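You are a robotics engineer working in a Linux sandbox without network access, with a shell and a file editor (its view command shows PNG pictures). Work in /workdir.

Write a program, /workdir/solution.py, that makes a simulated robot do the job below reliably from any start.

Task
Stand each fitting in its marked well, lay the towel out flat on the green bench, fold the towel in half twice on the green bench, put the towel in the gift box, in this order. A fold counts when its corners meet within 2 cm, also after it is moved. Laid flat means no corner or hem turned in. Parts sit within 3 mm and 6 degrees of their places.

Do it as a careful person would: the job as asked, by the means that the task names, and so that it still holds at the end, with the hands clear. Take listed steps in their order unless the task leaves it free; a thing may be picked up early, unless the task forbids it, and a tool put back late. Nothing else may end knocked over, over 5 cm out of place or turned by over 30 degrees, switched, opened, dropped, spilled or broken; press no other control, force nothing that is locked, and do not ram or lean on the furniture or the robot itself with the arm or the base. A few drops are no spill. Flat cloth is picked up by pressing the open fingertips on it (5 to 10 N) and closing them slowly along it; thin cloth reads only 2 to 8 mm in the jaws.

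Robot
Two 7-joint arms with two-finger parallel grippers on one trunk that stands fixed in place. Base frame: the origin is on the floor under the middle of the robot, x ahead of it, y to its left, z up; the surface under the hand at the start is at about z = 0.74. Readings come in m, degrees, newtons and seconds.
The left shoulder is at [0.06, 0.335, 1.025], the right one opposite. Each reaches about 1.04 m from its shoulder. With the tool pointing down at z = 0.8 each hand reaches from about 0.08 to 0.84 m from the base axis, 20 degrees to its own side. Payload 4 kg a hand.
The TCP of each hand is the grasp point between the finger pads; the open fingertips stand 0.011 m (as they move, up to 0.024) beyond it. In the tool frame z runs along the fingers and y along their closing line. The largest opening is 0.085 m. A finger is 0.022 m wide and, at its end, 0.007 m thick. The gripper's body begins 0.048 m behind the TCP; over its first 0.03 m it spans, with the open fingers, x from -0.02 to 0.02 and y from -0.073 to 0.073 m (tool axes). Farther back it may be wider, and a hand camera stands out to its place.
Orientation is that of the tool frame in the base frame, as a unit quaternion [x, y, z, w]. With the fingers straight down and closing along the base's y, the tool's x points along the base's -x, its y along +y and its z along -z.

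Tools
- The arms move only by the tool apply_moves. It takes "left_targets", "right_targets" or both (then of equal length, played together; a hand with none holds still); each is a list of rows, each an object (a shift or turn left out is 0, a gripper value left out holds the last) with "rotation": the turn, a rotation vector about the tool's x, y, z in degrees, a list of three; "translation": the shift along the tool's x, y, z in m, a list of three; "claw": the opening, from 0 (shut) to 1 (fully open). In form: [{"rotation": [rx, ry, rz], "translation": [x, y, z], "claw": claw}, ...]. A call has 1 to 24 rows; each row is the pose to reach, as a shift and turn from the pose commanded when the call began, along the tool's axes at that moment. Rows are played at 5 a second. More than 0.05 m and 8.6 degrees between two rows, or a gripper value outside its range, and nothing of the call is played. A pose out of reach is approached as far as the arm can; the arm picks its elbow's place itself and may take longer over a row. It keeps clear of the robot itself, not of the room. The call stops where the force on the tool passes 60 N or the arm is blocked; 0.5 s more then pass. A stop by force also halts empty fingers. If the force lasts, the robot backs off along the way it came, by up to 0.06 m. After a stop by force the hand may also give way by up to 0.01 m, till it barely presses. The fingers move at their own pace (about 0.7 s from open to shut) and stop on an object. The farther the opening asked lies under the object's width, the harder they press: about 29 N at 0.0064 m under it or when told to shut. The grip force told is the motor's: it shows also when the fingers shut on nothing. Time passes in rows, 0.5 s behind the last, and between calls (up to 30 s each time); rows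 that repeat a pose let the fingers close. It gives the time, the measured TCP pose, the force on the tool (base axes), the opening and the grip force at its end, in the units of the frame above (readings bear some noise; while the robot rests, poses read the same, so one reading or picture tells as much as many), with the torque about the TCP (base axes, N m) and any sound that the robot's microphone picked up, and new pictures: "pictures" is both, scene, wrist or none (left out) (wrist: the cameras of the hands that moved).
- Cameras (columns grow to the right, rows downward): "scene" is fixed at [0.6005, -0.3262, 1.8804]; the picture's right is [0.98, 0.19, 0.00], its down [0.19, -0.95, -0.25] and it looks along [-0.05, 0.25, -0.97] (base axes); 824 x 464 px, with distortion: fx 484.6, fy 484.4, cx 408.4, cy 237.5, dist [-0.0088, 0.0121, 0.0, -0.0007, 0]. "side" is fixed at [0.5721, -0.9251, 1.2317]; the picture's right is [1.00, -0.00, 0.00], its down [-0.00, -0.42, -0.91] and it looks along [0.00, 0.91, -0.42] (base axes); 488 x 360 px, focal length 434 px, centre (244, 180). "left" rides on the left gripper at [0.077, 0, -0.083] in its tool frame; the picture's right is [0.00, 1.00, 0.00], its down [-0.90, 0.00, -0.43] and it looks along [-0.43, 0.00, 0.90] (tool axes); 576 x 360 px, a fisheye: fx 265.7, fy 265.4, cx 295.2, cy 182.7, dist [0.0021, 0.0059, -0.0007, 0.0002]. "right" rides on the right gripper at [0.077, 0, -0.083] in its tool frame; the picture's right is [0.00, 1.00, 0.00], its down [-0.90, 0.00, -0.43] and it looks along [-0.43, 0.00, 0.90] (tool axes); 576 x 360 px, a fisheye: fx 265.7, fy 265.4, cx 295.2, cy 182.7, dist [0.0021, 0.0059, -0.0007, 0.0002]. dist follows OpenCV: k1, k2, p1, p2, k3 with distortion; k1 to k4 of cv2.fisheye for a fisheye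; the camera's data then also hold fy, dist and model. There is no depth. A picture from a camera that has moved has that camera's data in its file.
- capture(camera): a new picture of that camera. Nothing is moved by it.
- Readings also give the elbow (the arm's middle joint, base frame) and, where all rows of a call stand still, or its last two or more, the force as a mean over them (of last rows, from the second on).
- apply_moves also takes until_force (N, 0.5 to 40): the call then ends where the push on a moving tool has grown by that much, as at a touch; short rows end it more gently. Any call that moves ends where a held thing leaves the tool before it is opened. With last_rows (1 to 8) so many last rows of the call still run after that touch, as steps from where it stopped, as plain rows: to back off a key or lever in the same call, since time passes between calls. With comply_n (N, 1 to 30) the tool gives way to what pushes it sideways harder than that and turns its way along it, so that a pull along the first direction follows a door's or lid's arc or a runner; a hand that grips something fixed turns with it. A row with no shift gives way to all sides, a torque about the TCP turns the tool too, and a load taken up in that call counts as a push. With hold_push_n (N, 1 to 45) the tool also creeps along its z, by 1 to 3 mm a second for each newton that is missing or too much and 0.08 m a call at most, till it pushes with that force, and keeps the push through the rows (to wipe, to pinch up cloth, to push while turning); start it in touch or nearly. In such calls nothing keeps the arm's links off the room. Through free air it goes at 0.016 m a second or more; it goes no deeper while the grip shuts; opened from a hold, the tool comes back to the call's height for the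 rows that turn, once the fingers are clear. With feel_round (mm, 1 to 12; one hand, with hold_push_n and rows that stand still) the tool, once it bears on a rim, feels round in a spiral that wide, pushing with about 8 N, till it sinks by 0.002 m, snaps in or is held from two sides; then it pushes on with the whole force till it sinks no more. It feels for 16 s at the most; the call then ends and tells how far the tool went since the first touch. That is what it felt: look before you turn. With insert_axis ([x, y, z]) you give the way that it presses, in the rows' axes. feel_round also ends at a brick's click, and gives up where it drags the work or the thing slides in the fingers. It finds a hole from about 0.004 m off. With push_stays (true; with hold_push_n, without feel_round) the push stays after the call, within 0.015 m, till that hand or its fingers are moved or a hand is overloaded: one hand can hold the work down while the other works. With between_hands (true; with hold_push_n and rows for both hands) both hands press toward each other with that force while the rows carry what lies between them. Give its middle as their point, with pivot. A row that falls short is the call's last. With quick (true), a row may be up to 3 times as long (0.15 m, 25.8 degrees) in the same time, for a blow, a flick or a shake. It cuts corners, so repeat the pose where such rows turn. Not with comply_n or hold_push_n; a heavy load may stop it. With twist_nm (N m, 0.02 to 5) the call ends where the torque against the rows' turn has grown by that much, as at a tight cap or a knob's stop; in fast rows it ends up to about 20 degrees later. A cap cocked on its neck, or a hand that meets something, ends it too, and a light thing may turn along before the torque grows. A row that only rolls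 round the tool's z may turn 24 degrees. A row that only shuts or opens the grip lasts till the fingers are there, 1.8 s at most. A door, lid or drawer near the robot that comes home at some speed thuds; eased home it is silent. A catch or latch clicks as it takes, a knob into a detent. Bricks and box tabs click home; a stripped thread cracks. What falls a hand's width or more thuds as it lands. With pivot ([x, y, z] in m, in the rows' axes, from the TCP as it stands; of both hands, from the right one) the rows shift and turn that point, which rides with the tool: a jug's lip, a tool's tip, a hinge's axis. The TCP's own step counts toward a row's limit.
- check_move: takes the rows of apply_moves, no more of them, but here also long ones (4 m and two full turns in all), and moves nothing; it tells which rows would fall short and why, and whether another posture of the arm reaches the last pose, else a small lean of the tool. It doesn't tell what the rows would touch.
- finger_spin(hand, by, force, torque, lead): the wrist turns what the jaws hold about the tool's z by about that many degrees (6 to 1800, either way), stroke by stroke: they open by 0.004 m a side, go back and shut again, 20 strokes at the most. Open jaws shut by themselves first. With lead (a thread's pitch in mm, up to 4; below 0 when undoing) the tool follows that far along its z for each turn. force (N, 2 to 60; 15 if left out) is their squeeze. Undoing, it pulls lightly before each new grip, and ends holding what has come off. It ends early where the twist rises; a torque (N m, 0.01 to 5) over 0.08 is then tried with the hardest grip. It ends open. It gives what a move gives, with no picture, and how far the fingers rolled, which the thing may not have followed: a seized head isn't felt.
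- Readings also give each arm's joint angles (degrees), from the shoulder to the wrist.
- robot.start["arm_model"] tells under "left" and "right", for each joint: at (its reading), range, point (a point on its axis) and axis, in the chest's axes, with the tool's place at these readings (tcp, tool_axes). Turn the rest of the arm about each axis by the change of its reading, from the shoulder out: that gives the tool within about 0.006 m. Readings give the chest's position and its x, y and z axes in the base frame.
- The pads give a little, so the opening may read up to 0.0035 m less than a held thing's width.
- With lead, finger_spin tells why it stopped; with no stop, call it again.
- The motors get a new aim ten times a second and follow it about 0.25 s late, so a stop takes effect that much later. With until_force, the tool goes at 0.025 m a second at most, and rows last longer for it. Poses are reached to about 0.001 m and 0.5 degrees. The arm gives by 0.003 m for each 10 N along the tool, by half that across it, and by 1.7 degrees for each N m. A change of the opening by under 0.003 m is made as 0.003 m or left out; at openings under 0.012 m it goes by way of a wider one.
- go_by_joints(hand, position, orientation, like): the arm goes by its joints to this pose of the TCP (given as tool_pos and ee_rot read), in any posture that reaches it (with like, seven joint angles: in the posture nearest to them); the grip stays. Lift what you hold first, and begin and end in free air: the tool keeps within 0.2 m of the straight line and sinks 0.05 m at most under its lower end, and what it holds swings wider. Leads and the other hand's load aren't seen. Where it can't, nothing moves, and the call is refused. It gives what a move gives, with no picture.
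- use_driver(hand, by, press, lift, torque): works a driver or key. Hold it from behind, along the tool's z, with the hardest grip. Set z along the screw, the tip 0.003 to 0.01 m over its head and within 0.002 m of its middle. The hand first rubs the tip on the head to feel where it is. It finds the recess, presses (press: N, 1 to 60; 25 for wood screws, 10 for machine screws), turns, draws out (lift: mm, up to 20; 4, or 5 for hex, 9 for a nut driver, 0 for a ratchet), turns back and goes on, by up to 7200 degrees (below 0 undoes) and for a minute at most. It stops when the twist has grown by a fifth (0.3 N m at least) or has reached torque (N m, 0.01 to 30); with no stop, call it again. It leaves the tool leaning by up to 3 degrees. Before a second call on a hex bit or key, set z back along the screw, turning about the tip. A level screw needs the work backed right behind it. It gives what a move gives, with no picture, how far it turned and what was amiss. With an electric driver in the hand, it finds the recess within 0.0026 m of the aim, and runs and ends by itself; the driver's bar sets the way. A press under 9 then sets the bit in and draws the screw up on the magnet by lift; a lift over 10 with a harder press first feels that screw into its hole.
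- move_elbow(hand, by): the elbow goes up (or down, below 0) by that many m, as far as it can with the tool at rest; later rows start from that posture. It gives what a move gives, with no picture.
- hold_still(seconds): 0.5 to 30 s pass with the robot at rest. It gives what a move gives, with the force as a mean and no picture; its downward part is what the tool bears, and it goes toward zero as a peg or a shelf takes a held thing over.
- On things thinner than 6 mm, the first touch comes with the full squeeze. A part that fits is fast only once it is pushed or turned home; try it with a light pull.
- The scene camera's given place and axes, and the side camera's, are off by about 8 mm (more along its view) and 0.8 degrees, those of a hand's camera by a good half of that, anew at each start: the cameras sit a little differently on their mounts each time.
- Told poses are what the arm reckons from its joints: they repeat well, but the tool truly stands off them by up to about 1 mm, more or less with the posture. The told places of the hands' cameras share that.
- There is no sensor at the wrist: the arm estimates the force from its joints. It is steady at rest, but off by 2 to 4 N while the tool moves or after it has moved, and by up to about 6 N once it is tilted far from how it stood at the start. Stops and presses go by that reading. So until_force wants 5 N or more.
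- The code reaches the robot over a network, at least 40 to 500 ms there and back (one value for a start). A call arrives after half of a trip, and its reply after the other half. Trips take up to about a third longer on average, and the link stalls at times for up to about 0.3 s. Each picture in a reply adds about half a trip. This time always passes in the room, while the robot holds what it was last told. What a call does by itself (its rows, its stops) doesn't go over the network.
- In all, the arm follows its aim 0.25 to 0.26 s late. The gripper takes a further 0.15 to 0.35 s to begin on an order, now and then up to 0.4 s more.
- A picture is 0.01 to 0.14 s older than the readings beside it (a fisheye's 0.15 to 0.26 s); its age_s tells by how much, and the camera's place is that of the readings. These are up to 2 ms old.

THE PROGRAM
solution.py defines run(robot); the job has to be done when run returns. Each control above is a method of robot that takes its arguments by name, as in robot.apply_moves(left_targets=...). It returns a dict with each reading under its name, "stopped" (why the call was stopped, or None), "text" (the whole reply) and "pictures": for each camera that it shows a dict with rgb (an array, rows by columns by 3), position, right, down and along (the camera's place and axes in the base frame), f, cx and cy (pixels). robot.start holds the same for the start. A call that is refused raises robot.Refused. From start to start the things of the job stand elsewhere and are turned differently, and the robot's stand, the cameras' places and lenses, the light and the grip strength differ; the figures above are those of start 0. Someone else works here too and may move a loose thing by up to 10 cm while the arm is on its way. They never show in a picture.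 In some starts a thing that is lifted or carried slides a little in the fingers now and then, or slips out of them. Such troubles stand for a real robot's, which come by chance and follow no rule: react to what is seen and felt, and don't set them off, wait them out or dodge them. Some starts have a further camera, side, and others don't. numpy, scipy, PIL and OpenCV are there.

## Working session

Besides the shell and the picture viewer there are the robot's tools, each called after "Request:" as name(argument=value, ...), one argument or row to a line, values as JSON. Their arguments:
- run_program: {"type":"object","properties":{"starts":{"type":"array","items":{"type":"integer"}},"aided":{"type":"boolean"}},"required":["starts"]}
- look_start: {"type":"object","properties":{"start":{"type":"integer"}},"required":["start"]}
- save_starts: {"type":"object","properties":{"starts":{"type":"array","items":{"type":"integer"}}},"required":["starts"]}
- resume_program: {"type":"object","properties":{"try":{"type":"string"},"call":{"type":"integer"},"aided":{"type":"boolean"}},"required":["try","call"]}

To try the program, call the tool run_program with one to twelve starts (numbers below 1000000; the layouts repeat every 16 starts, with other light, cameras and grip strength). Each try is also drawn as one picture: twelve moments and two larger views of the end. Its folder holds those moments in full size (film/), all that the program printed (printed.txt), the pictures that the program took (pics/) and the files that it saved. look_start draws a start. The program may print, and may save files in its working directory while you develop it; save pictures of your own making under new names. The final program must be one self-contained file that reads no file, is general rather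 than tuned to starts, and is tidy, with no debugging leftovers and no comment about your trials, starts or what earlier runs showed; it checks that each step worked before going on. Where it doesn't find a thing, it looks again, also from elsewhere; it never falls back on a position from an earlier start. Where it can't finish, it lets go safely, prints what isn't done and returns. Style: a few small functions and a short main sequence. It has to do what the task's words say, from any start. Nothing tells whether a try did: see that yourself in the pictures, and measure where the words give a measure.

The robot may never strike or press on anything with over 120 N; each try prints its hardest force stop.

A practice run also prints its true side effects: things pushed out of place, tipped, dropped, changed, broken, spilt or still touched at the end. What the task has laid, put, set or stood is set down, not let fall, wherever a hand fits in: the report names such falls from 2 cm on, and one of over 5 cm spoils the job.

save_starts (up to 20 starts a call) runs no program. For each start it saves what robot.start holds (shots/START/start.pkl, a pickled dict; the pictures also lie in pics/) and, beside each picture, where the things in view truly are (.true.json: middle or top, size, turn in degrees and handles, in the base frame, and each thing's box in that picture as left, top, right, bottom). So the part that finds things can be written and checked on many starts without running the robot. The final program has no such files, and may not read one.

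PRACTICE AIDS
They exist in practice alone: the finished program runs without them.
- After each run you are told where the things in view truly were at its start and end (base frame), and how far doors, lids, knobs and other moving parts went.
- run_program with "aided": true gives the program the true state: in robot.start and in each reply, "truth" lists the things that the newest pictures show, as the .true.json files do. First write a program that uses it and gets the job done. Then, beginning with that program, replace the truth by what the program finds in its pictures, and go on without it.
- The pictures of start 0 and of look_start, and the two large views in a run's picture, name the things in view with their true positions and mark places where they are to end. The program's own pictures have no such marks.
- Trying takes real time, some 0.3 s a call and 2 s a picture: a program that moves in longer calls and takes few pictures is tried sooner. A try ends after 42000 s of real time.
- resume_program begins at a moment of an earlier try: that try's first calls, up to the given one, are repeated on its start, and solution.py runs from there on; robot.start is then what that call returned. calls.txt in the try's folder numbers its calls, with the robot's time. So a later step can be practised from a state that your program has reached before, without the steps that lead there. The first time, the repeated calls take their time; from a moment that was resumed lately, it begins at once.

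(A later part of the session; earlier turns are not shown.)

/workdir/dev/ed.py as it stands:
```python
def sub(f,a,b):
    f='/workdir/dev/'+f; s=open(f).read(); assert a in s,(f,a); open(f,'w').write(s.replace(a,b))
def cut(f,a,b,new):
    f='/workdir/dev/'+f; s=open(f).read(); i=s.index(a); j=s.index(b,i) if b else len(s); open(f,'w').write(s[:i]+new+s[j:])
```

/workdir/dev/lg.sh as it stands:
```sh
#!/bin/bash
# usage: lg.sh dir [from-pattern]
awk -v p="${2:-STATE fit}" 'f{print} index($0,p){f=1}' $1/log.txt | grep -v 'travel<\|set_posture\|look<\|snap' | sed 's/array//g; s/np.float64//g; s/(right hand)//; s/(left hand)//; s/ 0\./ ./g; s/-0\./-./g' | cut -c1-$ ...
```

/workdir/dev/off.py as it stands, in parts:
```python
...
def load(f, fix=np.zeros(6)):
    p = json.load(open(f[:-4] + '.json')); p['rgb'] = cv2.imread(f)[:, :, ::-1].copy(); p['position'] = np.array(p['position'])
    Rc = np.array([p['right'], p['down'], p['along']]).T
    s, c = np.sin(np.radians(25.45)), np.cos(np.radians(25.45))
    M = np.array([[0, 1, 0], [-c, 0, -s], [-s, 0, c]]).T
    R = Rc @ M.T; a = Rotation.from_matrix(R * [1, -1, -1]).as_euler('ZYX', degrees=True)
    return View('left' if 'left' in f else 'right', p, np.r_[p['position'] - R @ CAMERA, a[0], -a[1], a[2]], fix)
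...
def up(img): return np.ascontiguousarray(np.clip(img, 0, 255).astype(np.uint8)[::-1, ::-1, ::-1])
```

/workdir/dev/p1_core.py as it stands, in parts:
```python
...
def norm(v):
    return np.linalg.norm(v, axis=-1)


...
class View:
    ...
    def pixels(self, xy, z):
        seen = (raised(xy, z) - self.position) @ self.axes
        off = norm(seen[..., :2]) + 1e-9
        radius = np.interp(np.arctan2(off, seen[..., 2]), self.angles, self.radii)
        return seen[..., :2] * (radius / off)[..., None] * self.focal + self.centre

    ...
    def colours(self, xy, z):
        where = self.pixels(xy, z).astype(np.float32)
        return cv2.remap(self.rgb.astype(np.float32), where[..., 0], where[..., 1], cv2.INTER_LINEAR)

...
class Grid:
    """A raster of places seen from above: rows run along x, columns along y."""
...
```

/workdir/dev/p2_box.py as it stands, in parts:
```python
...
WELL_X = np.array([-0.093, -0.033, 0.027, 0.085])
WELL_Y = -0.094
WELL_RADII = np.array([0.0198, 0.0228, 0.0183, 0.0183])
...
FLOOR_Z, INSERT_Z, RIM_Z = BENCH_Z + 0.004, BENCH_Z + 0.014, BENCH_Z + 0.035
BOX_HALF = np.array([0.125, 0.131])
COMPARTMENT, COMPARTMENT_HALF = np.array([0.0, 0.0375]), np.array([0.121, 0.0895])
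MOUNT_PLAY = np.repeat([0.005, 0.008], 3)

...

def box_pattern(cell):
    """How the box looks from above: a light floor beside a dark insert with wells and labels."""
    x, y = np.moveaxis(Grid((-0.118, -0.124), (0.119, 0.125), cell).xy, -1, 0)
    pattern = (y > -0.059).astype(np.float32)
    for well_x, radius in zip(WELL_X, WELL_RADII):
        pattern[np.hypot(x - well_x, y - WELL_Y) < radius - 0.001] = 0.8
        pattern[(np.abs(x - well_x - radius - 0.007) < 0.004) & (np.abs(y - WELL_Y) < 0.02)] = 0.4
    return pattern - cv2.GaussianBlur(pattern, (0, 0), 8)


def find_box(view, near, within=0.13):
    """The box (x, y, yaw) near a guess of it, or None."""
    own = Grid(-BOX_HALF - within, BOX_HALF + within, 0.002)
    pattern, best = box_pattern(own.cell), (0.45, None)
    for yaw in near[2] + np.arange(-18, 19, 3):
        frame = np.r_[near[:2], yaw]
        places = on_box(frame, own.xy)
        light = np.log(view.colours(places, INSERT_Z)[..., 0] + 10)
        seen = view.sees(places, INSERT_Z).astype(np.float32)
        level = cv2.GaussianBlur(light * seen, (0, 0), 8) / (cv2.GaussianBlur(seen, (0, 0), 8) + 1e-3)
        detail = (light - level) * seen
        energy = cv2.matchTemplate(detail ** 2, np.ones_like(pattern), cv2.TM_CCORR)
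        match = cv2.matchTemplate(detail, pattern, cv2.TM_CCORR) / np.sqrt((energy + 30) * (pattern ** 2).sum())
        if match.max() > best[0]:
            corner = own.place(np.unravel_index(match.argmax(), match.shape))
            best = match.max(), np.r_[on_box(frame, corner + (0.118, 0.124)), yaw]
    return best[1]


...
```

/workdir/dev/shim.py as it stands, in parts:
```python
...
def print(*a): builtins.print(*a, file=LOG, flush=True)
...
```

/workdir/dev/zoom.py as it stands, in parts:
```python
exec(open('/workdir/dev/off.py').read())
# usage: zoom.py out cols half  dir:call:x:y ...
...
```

```bash
cd /workdir; bash dev/lg.sh runs/012_start2 RESUME 140
```

```text
      T [[.539 .368 .748] [.533 .369 .743] [.531 -.016 .745] [.544 -.02 .749]] .53 .759
OUTLINE area .508 c [0.4726 .1735] ang 1 size [0.136  .3961] [([0.407, -.032], 84, 1), ([0.545, -.022], 87, 1), ([0.538, .368], 92, 1), ([0.
284 541s(5) stroke R .5207 .0169 .7868 h1 t-0 r0 w0.0 F-2,-1,-2  
285 543s(12) stroke R .5208 .0166 .7713 h1 t-0 r0 w0.0 F-1,0,1 !9 : the force on the tool changed by as much as  
      T [[.539 .368 .748] [.533 .369 .743] [.532 -.015 .745] [.545 -.018 .752]] .52 .759
287 545s(14) stroke R .5201 .0048 .7714 h1 t-0 r0 w0.0 F-0,3,1  
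      T [[.538 .366 .748] [.532 .367 .743] [.531 -.027 .744] [.543 -.031 .75]] .52 .759
288 546s(6) lift<stroke R .5202 .0045 .8414 h1 t-0 r0 w0.0 F0,-1,-2  
      T [[.538 .366 .748] [.532 .366 .743] [.529 -.028 .745] [.542 -.033 .749]] .52 .759
STROKED
OUTLINE area .513 c [0.4733 .1667] ang 0 size [0.1366 .4006] [([0.403, -.037], 83, 1), ([0.541, -.035], 89, 1), ([0.538, .367], 90, 1), ([0.
297 561s(3) pinch<pinch_end L .4731 .3476 .7975 h0 t0 r-6 w60.4 F-2,-0,2  
298 563s(9) pinch<pinch_end L .4729 .3471 .7623 h0 t0 r-6 w60.4 F-2,0,3 !10 : the force on the tool changed by as much as  
299 567s(30) pinch<pinch_end L .4757 .3240 .7682 h0 t0 r-10 w8.0 F-0,4,10  
      T [[.523 .355 .768] [.513 .352 .748] [.53 -.019 .745] [.542 -.023 .749]] .49 .774
300 568s(12) pinch<pinch_end L .4733 .3186 .7724 h0 t-0 r-0 w8.0 F-2,2,1  
      T [[.523 .347 .773] [.512 .35 .758] [.53 -.019 .745] [.542 -.023 .749]] .49 .779
303 574s(45) carry<fold_across L .4740 .0314 .7928 h0 t-0 r0 w8.0 F-1,1,3  
      T [[.531 .051 .785] [.524 .052 .775] [.53 -.021 .745] [.543 -.026 .749]] .27 .799
304 575s(8) carry<fold_across L .4740 .0255 .7868 h0 t-0 r0 w8.0 F-2,2,2  
      T [[.531 .044 .779] [.523 .047 .77] [.53 -.023 .745] [.543 -.027 .749]] .27 .793
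307 576s(8) fold_across L .4740 .0257 .7869 h0 t-0 r0 w40.0 F-2,2,1  
      T [[.538 .003 .79] [.531 .01 .786] [.53 -.023 .745] [.543 -.027 .749]] .27 .8
308 579s(12) fold_across L .4736 -.0436 .8683 h0 t-0 r0 w40.0 F-1,-0,-1  
      T [[.534 -.032 .759] [.531 -.012 .769] [.53 -.023 .743] [.543 -.027 .748]] .28 .786
FOLDED
OUTLINE area .265 c [0.4732 .0655] ang 0 size [0.1395 .2039] [([0.404, -.035], 94, 1), ([0.542, -.037], 90, 1), ([0.543, .168], 91, 1), ([0.
318 596s(5) pinch<pinch_end R .4741 .1376 .8011 h0 t0 r-8 w80.4 F-2,0,-2  
319 599s(14) pinch<pinch_end R .4737 .1389 .7605 h-0 t0 r-9 w80.8 F-1,0,0 !11 : the force on the tool changed by as much as 
      T [[.534 -.032 .759] [.531 -.011 .769] [.53 -.023 .743] [.543 -.027 .749]] .27 .786
320 602s(37) pinch<pinch_end R .4745 .1126 .7700 h0 t0 r-17 w17.6 F1,4,12  
      T [[.538 -.026 .758] [.535 -.006 .768] [.535 -.018 .743] [.547 -.022 .749]] .22 .784
321 604s(20) pinch<pinch_end R .4747 .1035 .7749 h-0 t0 r-0 w16.0 F-3,2,7  
      T [[.538 -.028 .758] [.535 -.008 .768] [.534 -.019 .743] [.547 -.023 .749]] .21 .794
324 608s(51) carry<lay R .4702 -.0500 .9577 h0 t-0 r0 w16.0 F-1,-1,-3  
      T [[.52 -.075 .796] [.521 -.078 .819] [.516 -.061 .794] [.529 -.067 .793]] .09 .976
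      T [[.52 -.075 .796] [.521 -.077 .819] [.517 -.061 .794] [.53 -.066 .793]] .09 .976
      T [[.519 -.066 .795] [.521 -.07 .818] [.515 -.05 .793] [.529 -.054 .792]] .09 .976
327 612s(49) carry<lay R .4710 .1548 .7812 h0 t0 r-0 w16.0 F0,-0,-1  
      T [[.525 .014 .755] [.524 .033 .769] [.521 .035 .743] [.534 .018 .747]] .22 .8
330 614s(15) relay R .4705 .1795 .7803 h0 t0 r-0 w64.8 F-1,-2,-2  
      T [[.525 .019 .755] [.524 .038 .768] [.522 .04 .743] [.535 .022 .746]] .26 .78
331 615s(7) lift<relay R .4710 .1790 .8711 h-0 t0 r-0 w64.8 F-0,2,-2  
RELAYED 1 .018
OUTLINE area .261 c [0.4673 .1175] ang -2 size [0.1404 .1966] [([0.394, .021], 91, 1), ([0.535, .015], 87, 1), ([0.526, .222], 84, 0), ([0.4
341 632s(5) pinch<pinch_end R .4645 .0484 .7982 h-2 t-0 r8 w80.0 F-1,-2,-1  
342 634s(12) pinch<pinch_end R .4647 .0485 .7606 h-2 t-0 r9 w80.4 F-0,-1,0 !10 : the force on the tool changed by as much as 
      T [[.525 .019 .755] [.524 .039 .769] [.522 .04 .743] [.535 .023 .747]] .27 .78
343 638s(48) pinch<pinch_end R .4679 .0792 .7718 h-2 t1 r18 w14.4 F-1,-4,12  
      T [[.513 .041 .771] [.523 .078 .802] [.503 .049 .747] [.51 .037 .744]] .23 .805
344 640s(21) pinch<pinch_end R .4679 .0889 .7786 h-2 t-0 r1 w12.8 F-0,2,9  
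      T [[.513 .052 .788] [.522 .102 .807] [.503 .053 .758] [.508 .041 .763]] .22 .811
      T [[.513 .052 .788] [.522 .101 .808] [.503 .053 .758] [.508 .041 .763]] .22 .811
      T [[.512 .052 .788] [.522 .101 .808] [.503 .053 .758] [.508 .041 .763]] .22 .811
347 644s(65) carry<lay R .4660 .2335 .9536 h0 t5 r7 w12.0 F-2,-1,-3  
      T [[.518 .205 .963] [.517 .251 .987] [.507 .204 .933] [.515 .192 .937]] .08 .987
      T [[.518 .205 .963] [.518 .25 .987] [.508 .204 .932] [.514 .192 .937]] .09 .987
      T [[.518 .205 .963] [.518 .251 .987] [.507 .204 .933] [.514 .192 .938]] .09 .987
350 648s(71) carry<lay R .4707 .0355 .8038 h-0 t0 r0 w12.0 F-2,2,-3  
      T [[.522 .007 .812] [.525 .054 .831] [.508 .002 .788] [.515 -.01 .791]] .21 .833
      T [[.522 .007 .812] [.525 .054 .831] [.508 .003 .788] [.515 -.01 .791]] .21 .833
353 650s(22) relay R .4703 .0102 .8040 h0 t0 r0 w65.2 F-1,1,-3  
      T [[.53 -.041 .755] [.53 -.022 .768] [.529 -.028 .743] [.54 -.04 .746]] .26 .78
354 651s(4) lift<relay R .4707 .0105 .8940 h0 t0 r0 w65.2 F-1,-1,-1  
RELAYED -1 .04
OUTLINE area .268 c [0.4696 .0588] ang 0 size [0.1408 .2025] [([0.397, -.042], 89, 1), ([0.54, -.046], 87, 1), ([0.532, .159], 86, 0), ([0.3
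```

```bash
cd /workdir; ls runs/012_start2/v | grep png | tr '\n' ' '; cat > /tmp/d1.py <<'E'
exec(open('/workdir/dev/off.py').read())
ims=[]
def crop(f,c,half,z=.76):
    p=json.load(open(f[:-4]+'.json')); im=cv2.imread(f); A=np.array([p['right'],p['down'],p['along']]); s=A@(np.r_[c,z]-p['position'])
    if 'left' in f or 'right' in f: u,v=load(f).pixels(np.array(c),z)
    else: u,v=p['cx']+p['f']*s[0]/s[2],p['cy']+p['f']*s[1]/s[2]
    r=half*p['f']/norm(s); M=np.array([[200/r,0,200-u*200/r],[0,200/r,200-v*200/r]]); o=cv2.warpAffine(im,M,(400,400),flags=cv2.INTER_CUBIC); cv2.putText(o,f[-14:],(3,14),0,.5,(255,255,255),1); return o
if __name__=='__main__':
  for a in sys.argv[2:]:
    n,x,y=a.split(':'); ims.append(crop(glob.glob('/workdir/runs/%s/v/%s*.png'%(sys.argv[1],n))[0],[float(x),float(y)],.14))
  M=np.zeros((400*((len(ims)+3)//4),1600,3),np.uint8)
  for k,i in enumerate(ims): M[k//4*400:k//4*400+400,k%4*400:k%4*400+400]=i
  cv2.imwrite('/tmp/o.png',M)
E
python3 /tmp/d1.py 012_start2 310:.47:.06 312:.47:.06 314:.47:.06 333:.47:.12 335:.47:.12 337:.47:.12 358:.47:.06 360:.47:.06
```

```text
279_left.png 281_left.png 286_scene.png 289_scene.png 292_left.png 294_left.png 301_scene.png 302_side.png 305_scene.png 306_side.png 309_scene.png 310_side.png 312_left.png 314_left.png 322_scene.png 323_side.png 325_scene.png 326_side.png 328_scene.png 329_side.png 332_scene.png 333_side.png 336_left.png 338_left.png 345_scene.png 346_side.png 348_scene.png 349_side.png 351_scene.png 352_side.png 355_scene.png 356_side.png 359_left.png 361_left.png Traceback (most recent call last):
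  File "/tmp/d1.py", line 10, in <module>
    n,x,y=a.split(':'); ims.append(crop(glob.glob('/workdir/runs/%s/v/%s*.png'%(sys.argv[1],n))[0],[float(x),float(y)],.14))
                                        ~~~~~~~~~~~~~~~~~~~~~~~~~~~~~~~~~~~~~~~~~~~~~~~~~~~~~~~^^^
IndexError: list index out of range
```

```bash
cd /workdir; python3 /tmp/d1.py 012_start2 310:.47:.06 312:.47:.06 314:.47:.06 333:.47:.12 336:.47:.12 338:.47:.12 359:.47:.06 361:.47:.06
```

```text
(no output)
```

View /tmp/o.png

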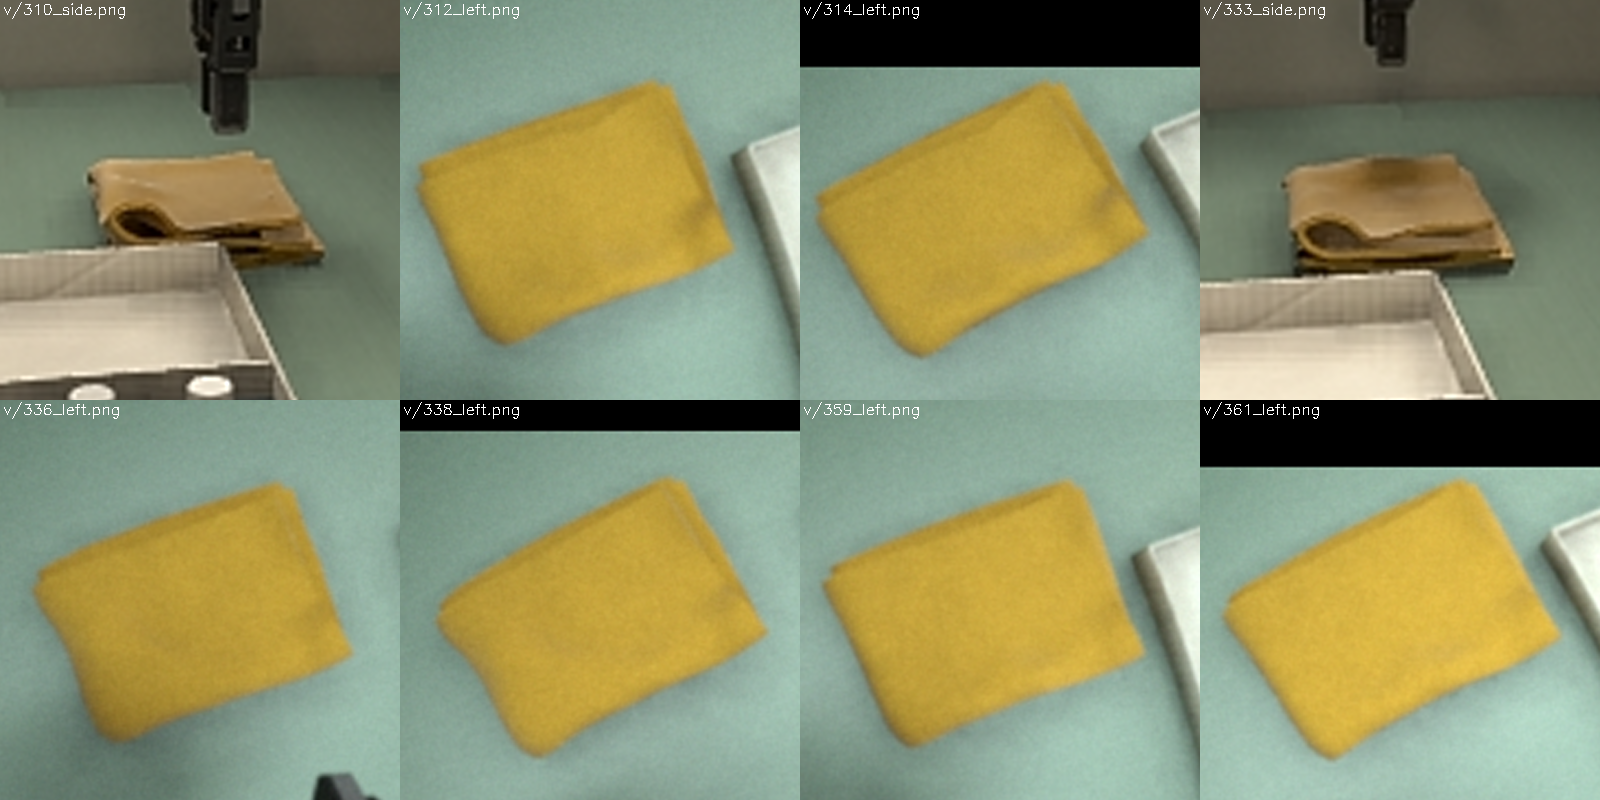

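```bash
cd /workdir; cat > /tmp/e.py <<'E'
exec(open('/workdir/dev/ed.py').read())
sub('p2_box.py','''def box_pattern(cell):
    """How the box looks from above: a light floor beside a dark insert with wells and labels."""''','''def box_pattern(cell, filled):
    """How the box looks from above: a light floor beside a dark insert with labels and wells, some filled."""''')
sub('p2_box.py','''    for well_x, radius in zip(WELL_X, WELL_RADII):
        pattern[np.hypot(x - well_x, y - WELL_Y) < radius - 0.001] = 0.8
''','''    for index, (well_x, radius) in enumerate(zip(WELL_X, WELL_RADII)):
        pattern[np.hypot(x - well_x, y - WELL_Y) < radius - 0.001] = 0.15 if index < filled else 0.8
''')
sub('p2_box.py','''Grid((-0.118, -0.124), (0.119, 0.125), cell).xy, -1, 0)
    pattern = (y > -0.059).astype(np.float32)
''','''Grid(-PATTERN_HALF, PATTERN_HALF + 0.001, cell).xy, -1, 0)
    pattern = (y > -0.059).astype(np.float32)
    pattern[(np.abs(x) > BOX_HALF[0]) | (np.abs(y) > BOX_HALF[1])] = OUT
''')
sub('p2_box.py','corner + (0.118, 0.124)','corner + PATTERN_HALF')
sub('p2_box.py','MOUNT_PLAY =','PATTERN_HALF = np.array([0.118, 0.124]); OUT = 0.5\nMOUNT_PLAY =')
sub('p2_box.py','def find_box(view, near, within=0.13):','def find_box(view, near, within=0.13, filled=0):')
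sub('p2_box.py','box_pattern(own.cell)','box_pattern(own.cell, filled)')
sub('p2_box.py','    return best[1]','    print("score %.2f" % best[0], end=" ")\n    return best[1]')
E
cp dev/p2_box.py /tmp/p2_old.py; python3 /tmp/e.py
cat > /tmp/f1.py <<'E'
exec(open('/workdir/dev/off.py').read())
ims=[]
for d in sorted(glob.glob('/workdir/runs/011_*')):
    S=pickle.load(open(d+'/fit.pkl','rb')); log=dict(pickle.load(open(d+'/log.pkl','rb'))); n=0
    for l in open(d+'/log.txt'):
        if 'PIC' in l and 'look' in l: n=int(l.split()[0])
        if l.startswith('BOX'):
            v=load(d+'/v/%03d_right.png'%n,S['fix']['right']); T=log[n]['truth']
            b=[t for t in T if t['name']=='gift box' and 'centre' in t][0]; c=np.array(b['centre'][:2])
            k=sum(1 for t in T if 'tilt' in t and t['name']!='gift box' and t['name']!='towel' and norm(np.array(t['centre'][:2])-c)<.15)
            print(d[14:],n,k,b['yaw'],end=' ')
            for PATTERN_HALF in (np.array([.118,.124]),np.array([.14,.146])):
                r=find_box(v,S['box'],filled=k); print(None if r is None else ((r[:2]-c)*1000).round().tolist()+[round(r[2])],end=' | ')
            print(); ims.append(up(v.colours(Grid(c-.15,c+.15,.001).xy,INSERT_Z))[:300,:300])
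cv2.imwrite('/tmp/o.png',np.vstack([np.hstack(ims[:5]),np.hstack(ims[5:10])]))
E
python3 /tmp/f1.py
```

```text
011_start0 400 4 -90.0 score 0.48 [0.0, -1.0, 0] | score 0.45 None | 
011_start10 568 1 -90.0 score 0.66 [-1.0, -1.0, 0] | score 0.55 [-5.0, 1.0, 3] | 
011_start12 299 4 -90.0 score 0.49 [-1.0, -2.0, 0] | score 0.45 None | 
011_start13 131 2 -90.0 score 0.60 [-1.0, -0.0, 0] | score 0.49 [-3.0, -0.0, 0] | 
011_start13 494 4 -90.0 score 0.47 [-1.0, -1.0, 0] | score 0.45 None | 
011_start2 300 4 -90.0 score 0.48 [1.0, -3.0, 0] | score 0.45 None | 
011_start3 69 0 -90.0 score 0.69 [0.0, -0.0, 0] | score 0.53 [2.0, -0.0, 0] | 
011_start6 61 0 -90.0 score 0.65 [-1.0, -2.0, 0] | score 0.50 [-1.0, 0.0, 0] | 
011_start6 100 1 -90.0 score 0.60 [-2.0, -1.0, 0] | score 0.49 [-6.0, 1.0, 3] | 
011_start7 87 1 -90.0 score 0.66 [-1.0, 1.0, 0] | score 0.54 [-1.0, 1.0, 0] | 
```

View /tmp/o.png

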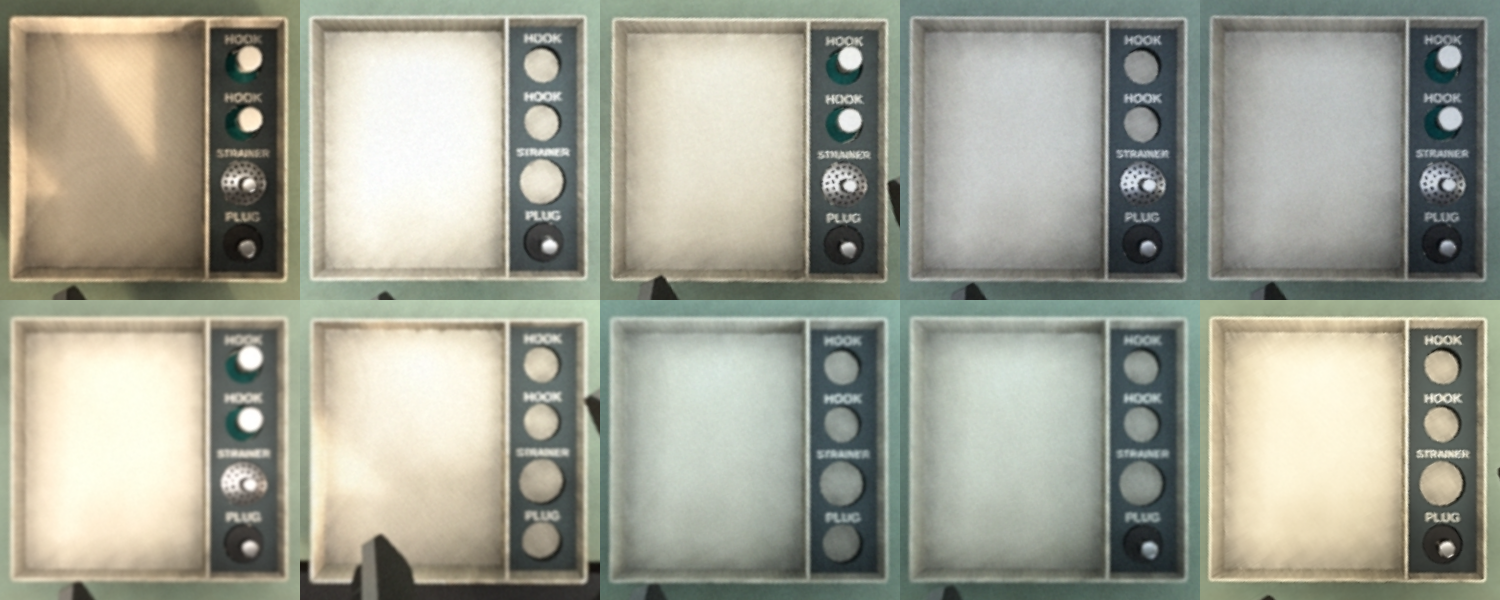

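```bash
cd /workdir/dev; wc -l *.py; cat mk.sh; cat e8.py; cat e9.py; cat shim.py
```

```text
    62 base0.py
   115 base1.py
    14 crop.py
    20 e1.py
    23 e2.py
    21 e3.py
    12 e4.py
    73 e5.py
    28 e6.py
    17 e7.py
    33 e8.py
    38 e9.py
     4 ed.py
    24 kin.py
    54 mock.py
    11 mont.py
    20 off.py
   419 p1_core.py
   172 p2_box.py
   260 p3_fit.py
   103 p4_see.py
   188 p5_hold.py
   245 p6_towel.py
    63 shim.py
    16 tops.py
    25 vis0.py
     9 zoom.py
  2069 total
#!/bin/bash
cd /workdir; cat dev/p[0-9]_*.py dev/shim.py $1 > solution.py; python3 -m py_compile solution.py; date
START = int(os.getcwd().split('start')[-1].split('_')[0])
CUT, SKEW, SLOP = 950, (0, 12)[START % 2], 0.03
def tip_one(rig, site, kind, tilt, turn):
    rig.park('left')
    known = find_fittings(rig.look_at('right', site.bench[0] + (0.68, 0.3) * np.ptp(site.bench, axis=0), 0.36), site)
    place = [xy for name, xy in known if name == kind][0]
    hand, poses = pick_fitting(rig, site, kind, place, wells_of(site.box)[0])
    h = rig.pose(hand)[3]
    rig.move({hand: holding(kind, place, BENCH_Z + 0.03, h + turn, min(poses[0][4] + tilt, 80))})
    rig.stay([hand], 0.06); rig.lift([hand], 0.08)
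    print('TIPPED', kind)
def run(robot):
    spy, rig = begin(robot)
    try:
        site = survey(rig)
        print('bench', site.bench.ravel(), 'box', site.box, 'fix', rig.camera_fix)
        if START % 16 not in (5, 11):
            for kind, turn in (('hook', (-30, 40, 0)[START % 3]), (('plug', 'strainer')[START // 2 % 2], (30, 0, -30)[START % 3])):
                try: tip_one(rig, site, kind, 60, turn)
                except (Mishap, IndexError) as e: print('TIPFAIL', e)
        try: stand_fittings(rig, site)
        except Failed as e: print('FAILED', e); builtins.print('FAILED', e)
        snap(rig)
        save_state(rig, 'fit', bench=site.bench, box=site.box)
        o = lay_flat(rig, site); snap(rig)
        save_state(rig, 'flat', bench=site.bench, box=site.box)
        print('RESULT', fold_and_box(rig, site, o))
        for hand in HANDS: rig.park(hand)
        snap(rig)
    except (Failed, Mishap) as e:
        builtins.print('FAILED', e); print('FAILED', e)
    finally:
        pickle.dump(spy.log, open('log.pkl', 'wb'))
CUT, SKEW, SLOP, WH = 9e9, 0, 0.03, 90
def stroke(rig, hand, outline, by, force):
    centre, (across, length), size = outline.rectangle()
    far, right = across * np.sign(across[0]), -length * np.sign(length[1])
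    spot = centre + (size[0] / 2 - 0.022) * far + (size[1] / 2 - 0.04) * right
    pose = pinch_pose(rig.arms[hand], spot, right, 0)
    rig.travel(hand, shifted(pose, z=0.08), [pose], 0.0)
    rig.move({hand: shifted(pose, z=0.025)}, rest=1)
    rig.move({hand: shifted(pose, z=-0.005)}, step=0.003, until_force=force)
    snap1(rig)
    touch = rig.pose(hand)
    rig.move({hand: shifted(touch, by * right)}, step=0.003, rest=1)
    rig.lift([hand], 0.07)
    snap1(rig)
def snap1(rig): rig.robot.capture(camera='scene')
def relay(rig, site, side, low, hand='right'):
    o = survey_towel(rig, site)
    if hand == 'right': rig.park('left')
    out = pinch_end(rig, hand, o, side, 0.08, 0.013); snap(rig)
    end = site.middle + (0, -0.08 + 0.06 * side)
    lay(rig, {hand: end}, np.array([0, side]), 0.15, {hand: 0}, low=low, path=OVER_RIM)
    rig.move({hand: [shifted(rig.pose(hand), (0, 0.025 * share * side)) for share in (0.3, 0.6, 1, 1)]}, [0.035, 0.05, 0.065])
    rig.lift([hand], 0.09); snap(rig)
    print('RELAYED', side, low)
def run(robot):
    spy, rig, bench, box, name = resume(robot); site = Site(bench, box)
    try:
        o = survey_towel(rig, site); rig.park('left')
        stroke(rig, 'right', o, 0.012, 5); print('STROKED')
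        o = survey_towel(rig, site)
        fold_across(rig, site, o); print('FOLDED'); snap(rig)
        relay(rig, site, 1, 0.018)
        relay(rig, site, -1, 0.04)
        survey_towel(rig, site)
    except (Failed, Mishap) as e:
        builtins.print('FAILED', e); print('FAILED', e)
    finally:
        pickle.dump(spy.log, open('log.pkl', 'wb'))


# ---- development shim
import time, pickle, os, sys, builtins
np.set_printoptions(precision=4, suppress=True, linewidth=200)
LOG = open('log.txt', 'w')
def print(*a): builtins.print(*a, file=LOG, flush=True)
class Spy:
    def __init__(s, robot): s.r = robot; s.start = robot.start; s.Refused = robot.Refused; s.n = 0; s.log = []; s.truth = robot.start.get('truth'); s.lastT = None
    def __getattr__(s, name):
        f = getattr(s.r, name)
        def call(**kw):
            t = time.time(); s.n += 1
            try: L = f(**kw)
            except s.Refused as e: print(s.n, name, 'REFUSED', e); raise
            fr = sys._getframe(1); who = []
            while fr and fr.f_code.co_name != 'run': who.append(fr.f_code.co_name); fr = fr.f_back
            who = [w for w in who if w not in ('move', 'stay')][:2]
            o = []
            for h in HANDS:
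                if h + '_targets' in kw or kw.get('hand') == h:
                    a = Rotation.from_matrix(Rotation.from_quat(L[h + '_ee_rot']).as_matrix() * [1, -1, -1]).as_euler('ZYX', degrees=True) * [1, -1, 1]
                    o.append('%s %.4f %.4f %.4f h%.0f t%.0f r%.0f w%.1f F%.0f,%.0f,%.0f' % (h[0].upper(), *L[h + '_tool_pos'], *a, L[h + '_width'] * 1000, *L[h + '_ft_force']))
            print(s.n, '%.0fs(%.0f)' % (L.get('clock', 0), time.time() - t), '<'.join(who), *o, '!' + L['stopped'][15:75] if L['stopped'] else '', 'PIC' if L.get('pictures') else '')
            if 'feel_round' in kw: print('   ', L['text'].splitlines()[-2:])
            for c, p in (L.get('pictures') or {}).items():
                os.makedirs('v', exist_ok=True); cv2.imwrite('v/%03d_%s.png' % (s.n, c), p['rgb'][..., ::-1])
                import json; json.dump({k: np.array(v).tolist() for k, v in p.items() if k != 'rgb'}, open('v/%03d_%s.json' % (s.n, c), 'w'))
            if L.get('truth'):
                s.truth = L['truth'] + [x for x in s.truth or [] if x['name'] not in [y['name'] for y in L['truth']]]
                for x in L['truth']:
                    if x['name'] == 'towel' and x['own_corners'] != s.lastT: s.lastT = x['own_corners']; print('      T', str(x['own_corners']).replace('0.', '.').replace(', ', ' '), x['lies_open'], x['top_z'])
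            if name != 'capture': s.log.append((s.n, {k: v for k, v in L.items() if k not in ('pictures', 'text')}))
            return L
        return call
def begin(robot):
    spy = Spy(robot); rig = Rig(spy); return spy, rig
def save_state(rig, name, **kw):
    pickle.dump(dict(arms={h: a.__dict__ for h, a in rig.arms.items()}, fix=rig.camera_fix, heading=dict(rig.heading), call=rig.robot.n, reply={k: v for k, v in rig.reply.items() if k != 'pictures'}, **kw), open(name + '.pkl', 'wb'))
    print('STATE', name, rig.robot.n)
def resume(robot):
    import glob
    spy = Spy(robot); best = None
    r = robot.hold_still(seconds=0.5)
    for f in glob.glob('/workdir/runs/*/*.pkl'):
        if f.endswith('log.pkl'): continue
        s = pickle.load(open(f, 'rb'))
        if 'arms' not in s or 'box' not in s: continue
        d = abs(s['reply']['clock'] - r['clock']) / 100 + sum(np.abs(np.array(s['reply'][h + '_joint angles']) - r[h + '_joint angles']).sum() for h in HANDS)
        if best is None or d < best[0]: best = d, f, s
    d, f, s = best; print('RESUME', f, d, r['clock'], s['reply']['clock'])
    rig = Rig.__new__(Rig); rig.robot = spy; rig.arms = {}
    for h in HANDS: rig.arms[h] = Arm.__new__(Arm); rig.arms[h].__dict__.update(s['arms'][h])
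    rig.heading, rig.camera_fix = s['heading'], s['fix']; spy.n = s['call'] + 1; rig.note(r)
    return spy, rig, s['bench'], s['box'], os.path.basename(f)[:-4]
def snap(rig):
    for cam in ('scene', 'side'):
        try: rig.robot.capture(camera=cam)
        except rig.robot.Refused: pass
def show(rig, o):
    if o.area < .005: print('OUTLINE none'); return
    c, ax, size = o.rectangle()
    print('OUTLINE area %.3f' % (o.area / .108), 'c', c, 'ang %.0f' % wrap(bearing(ax[0]), 180), 'size', size, [(c.point.round(3).tolist(), round(c.angle), int(c.clean)) for c in o.corners()])
```

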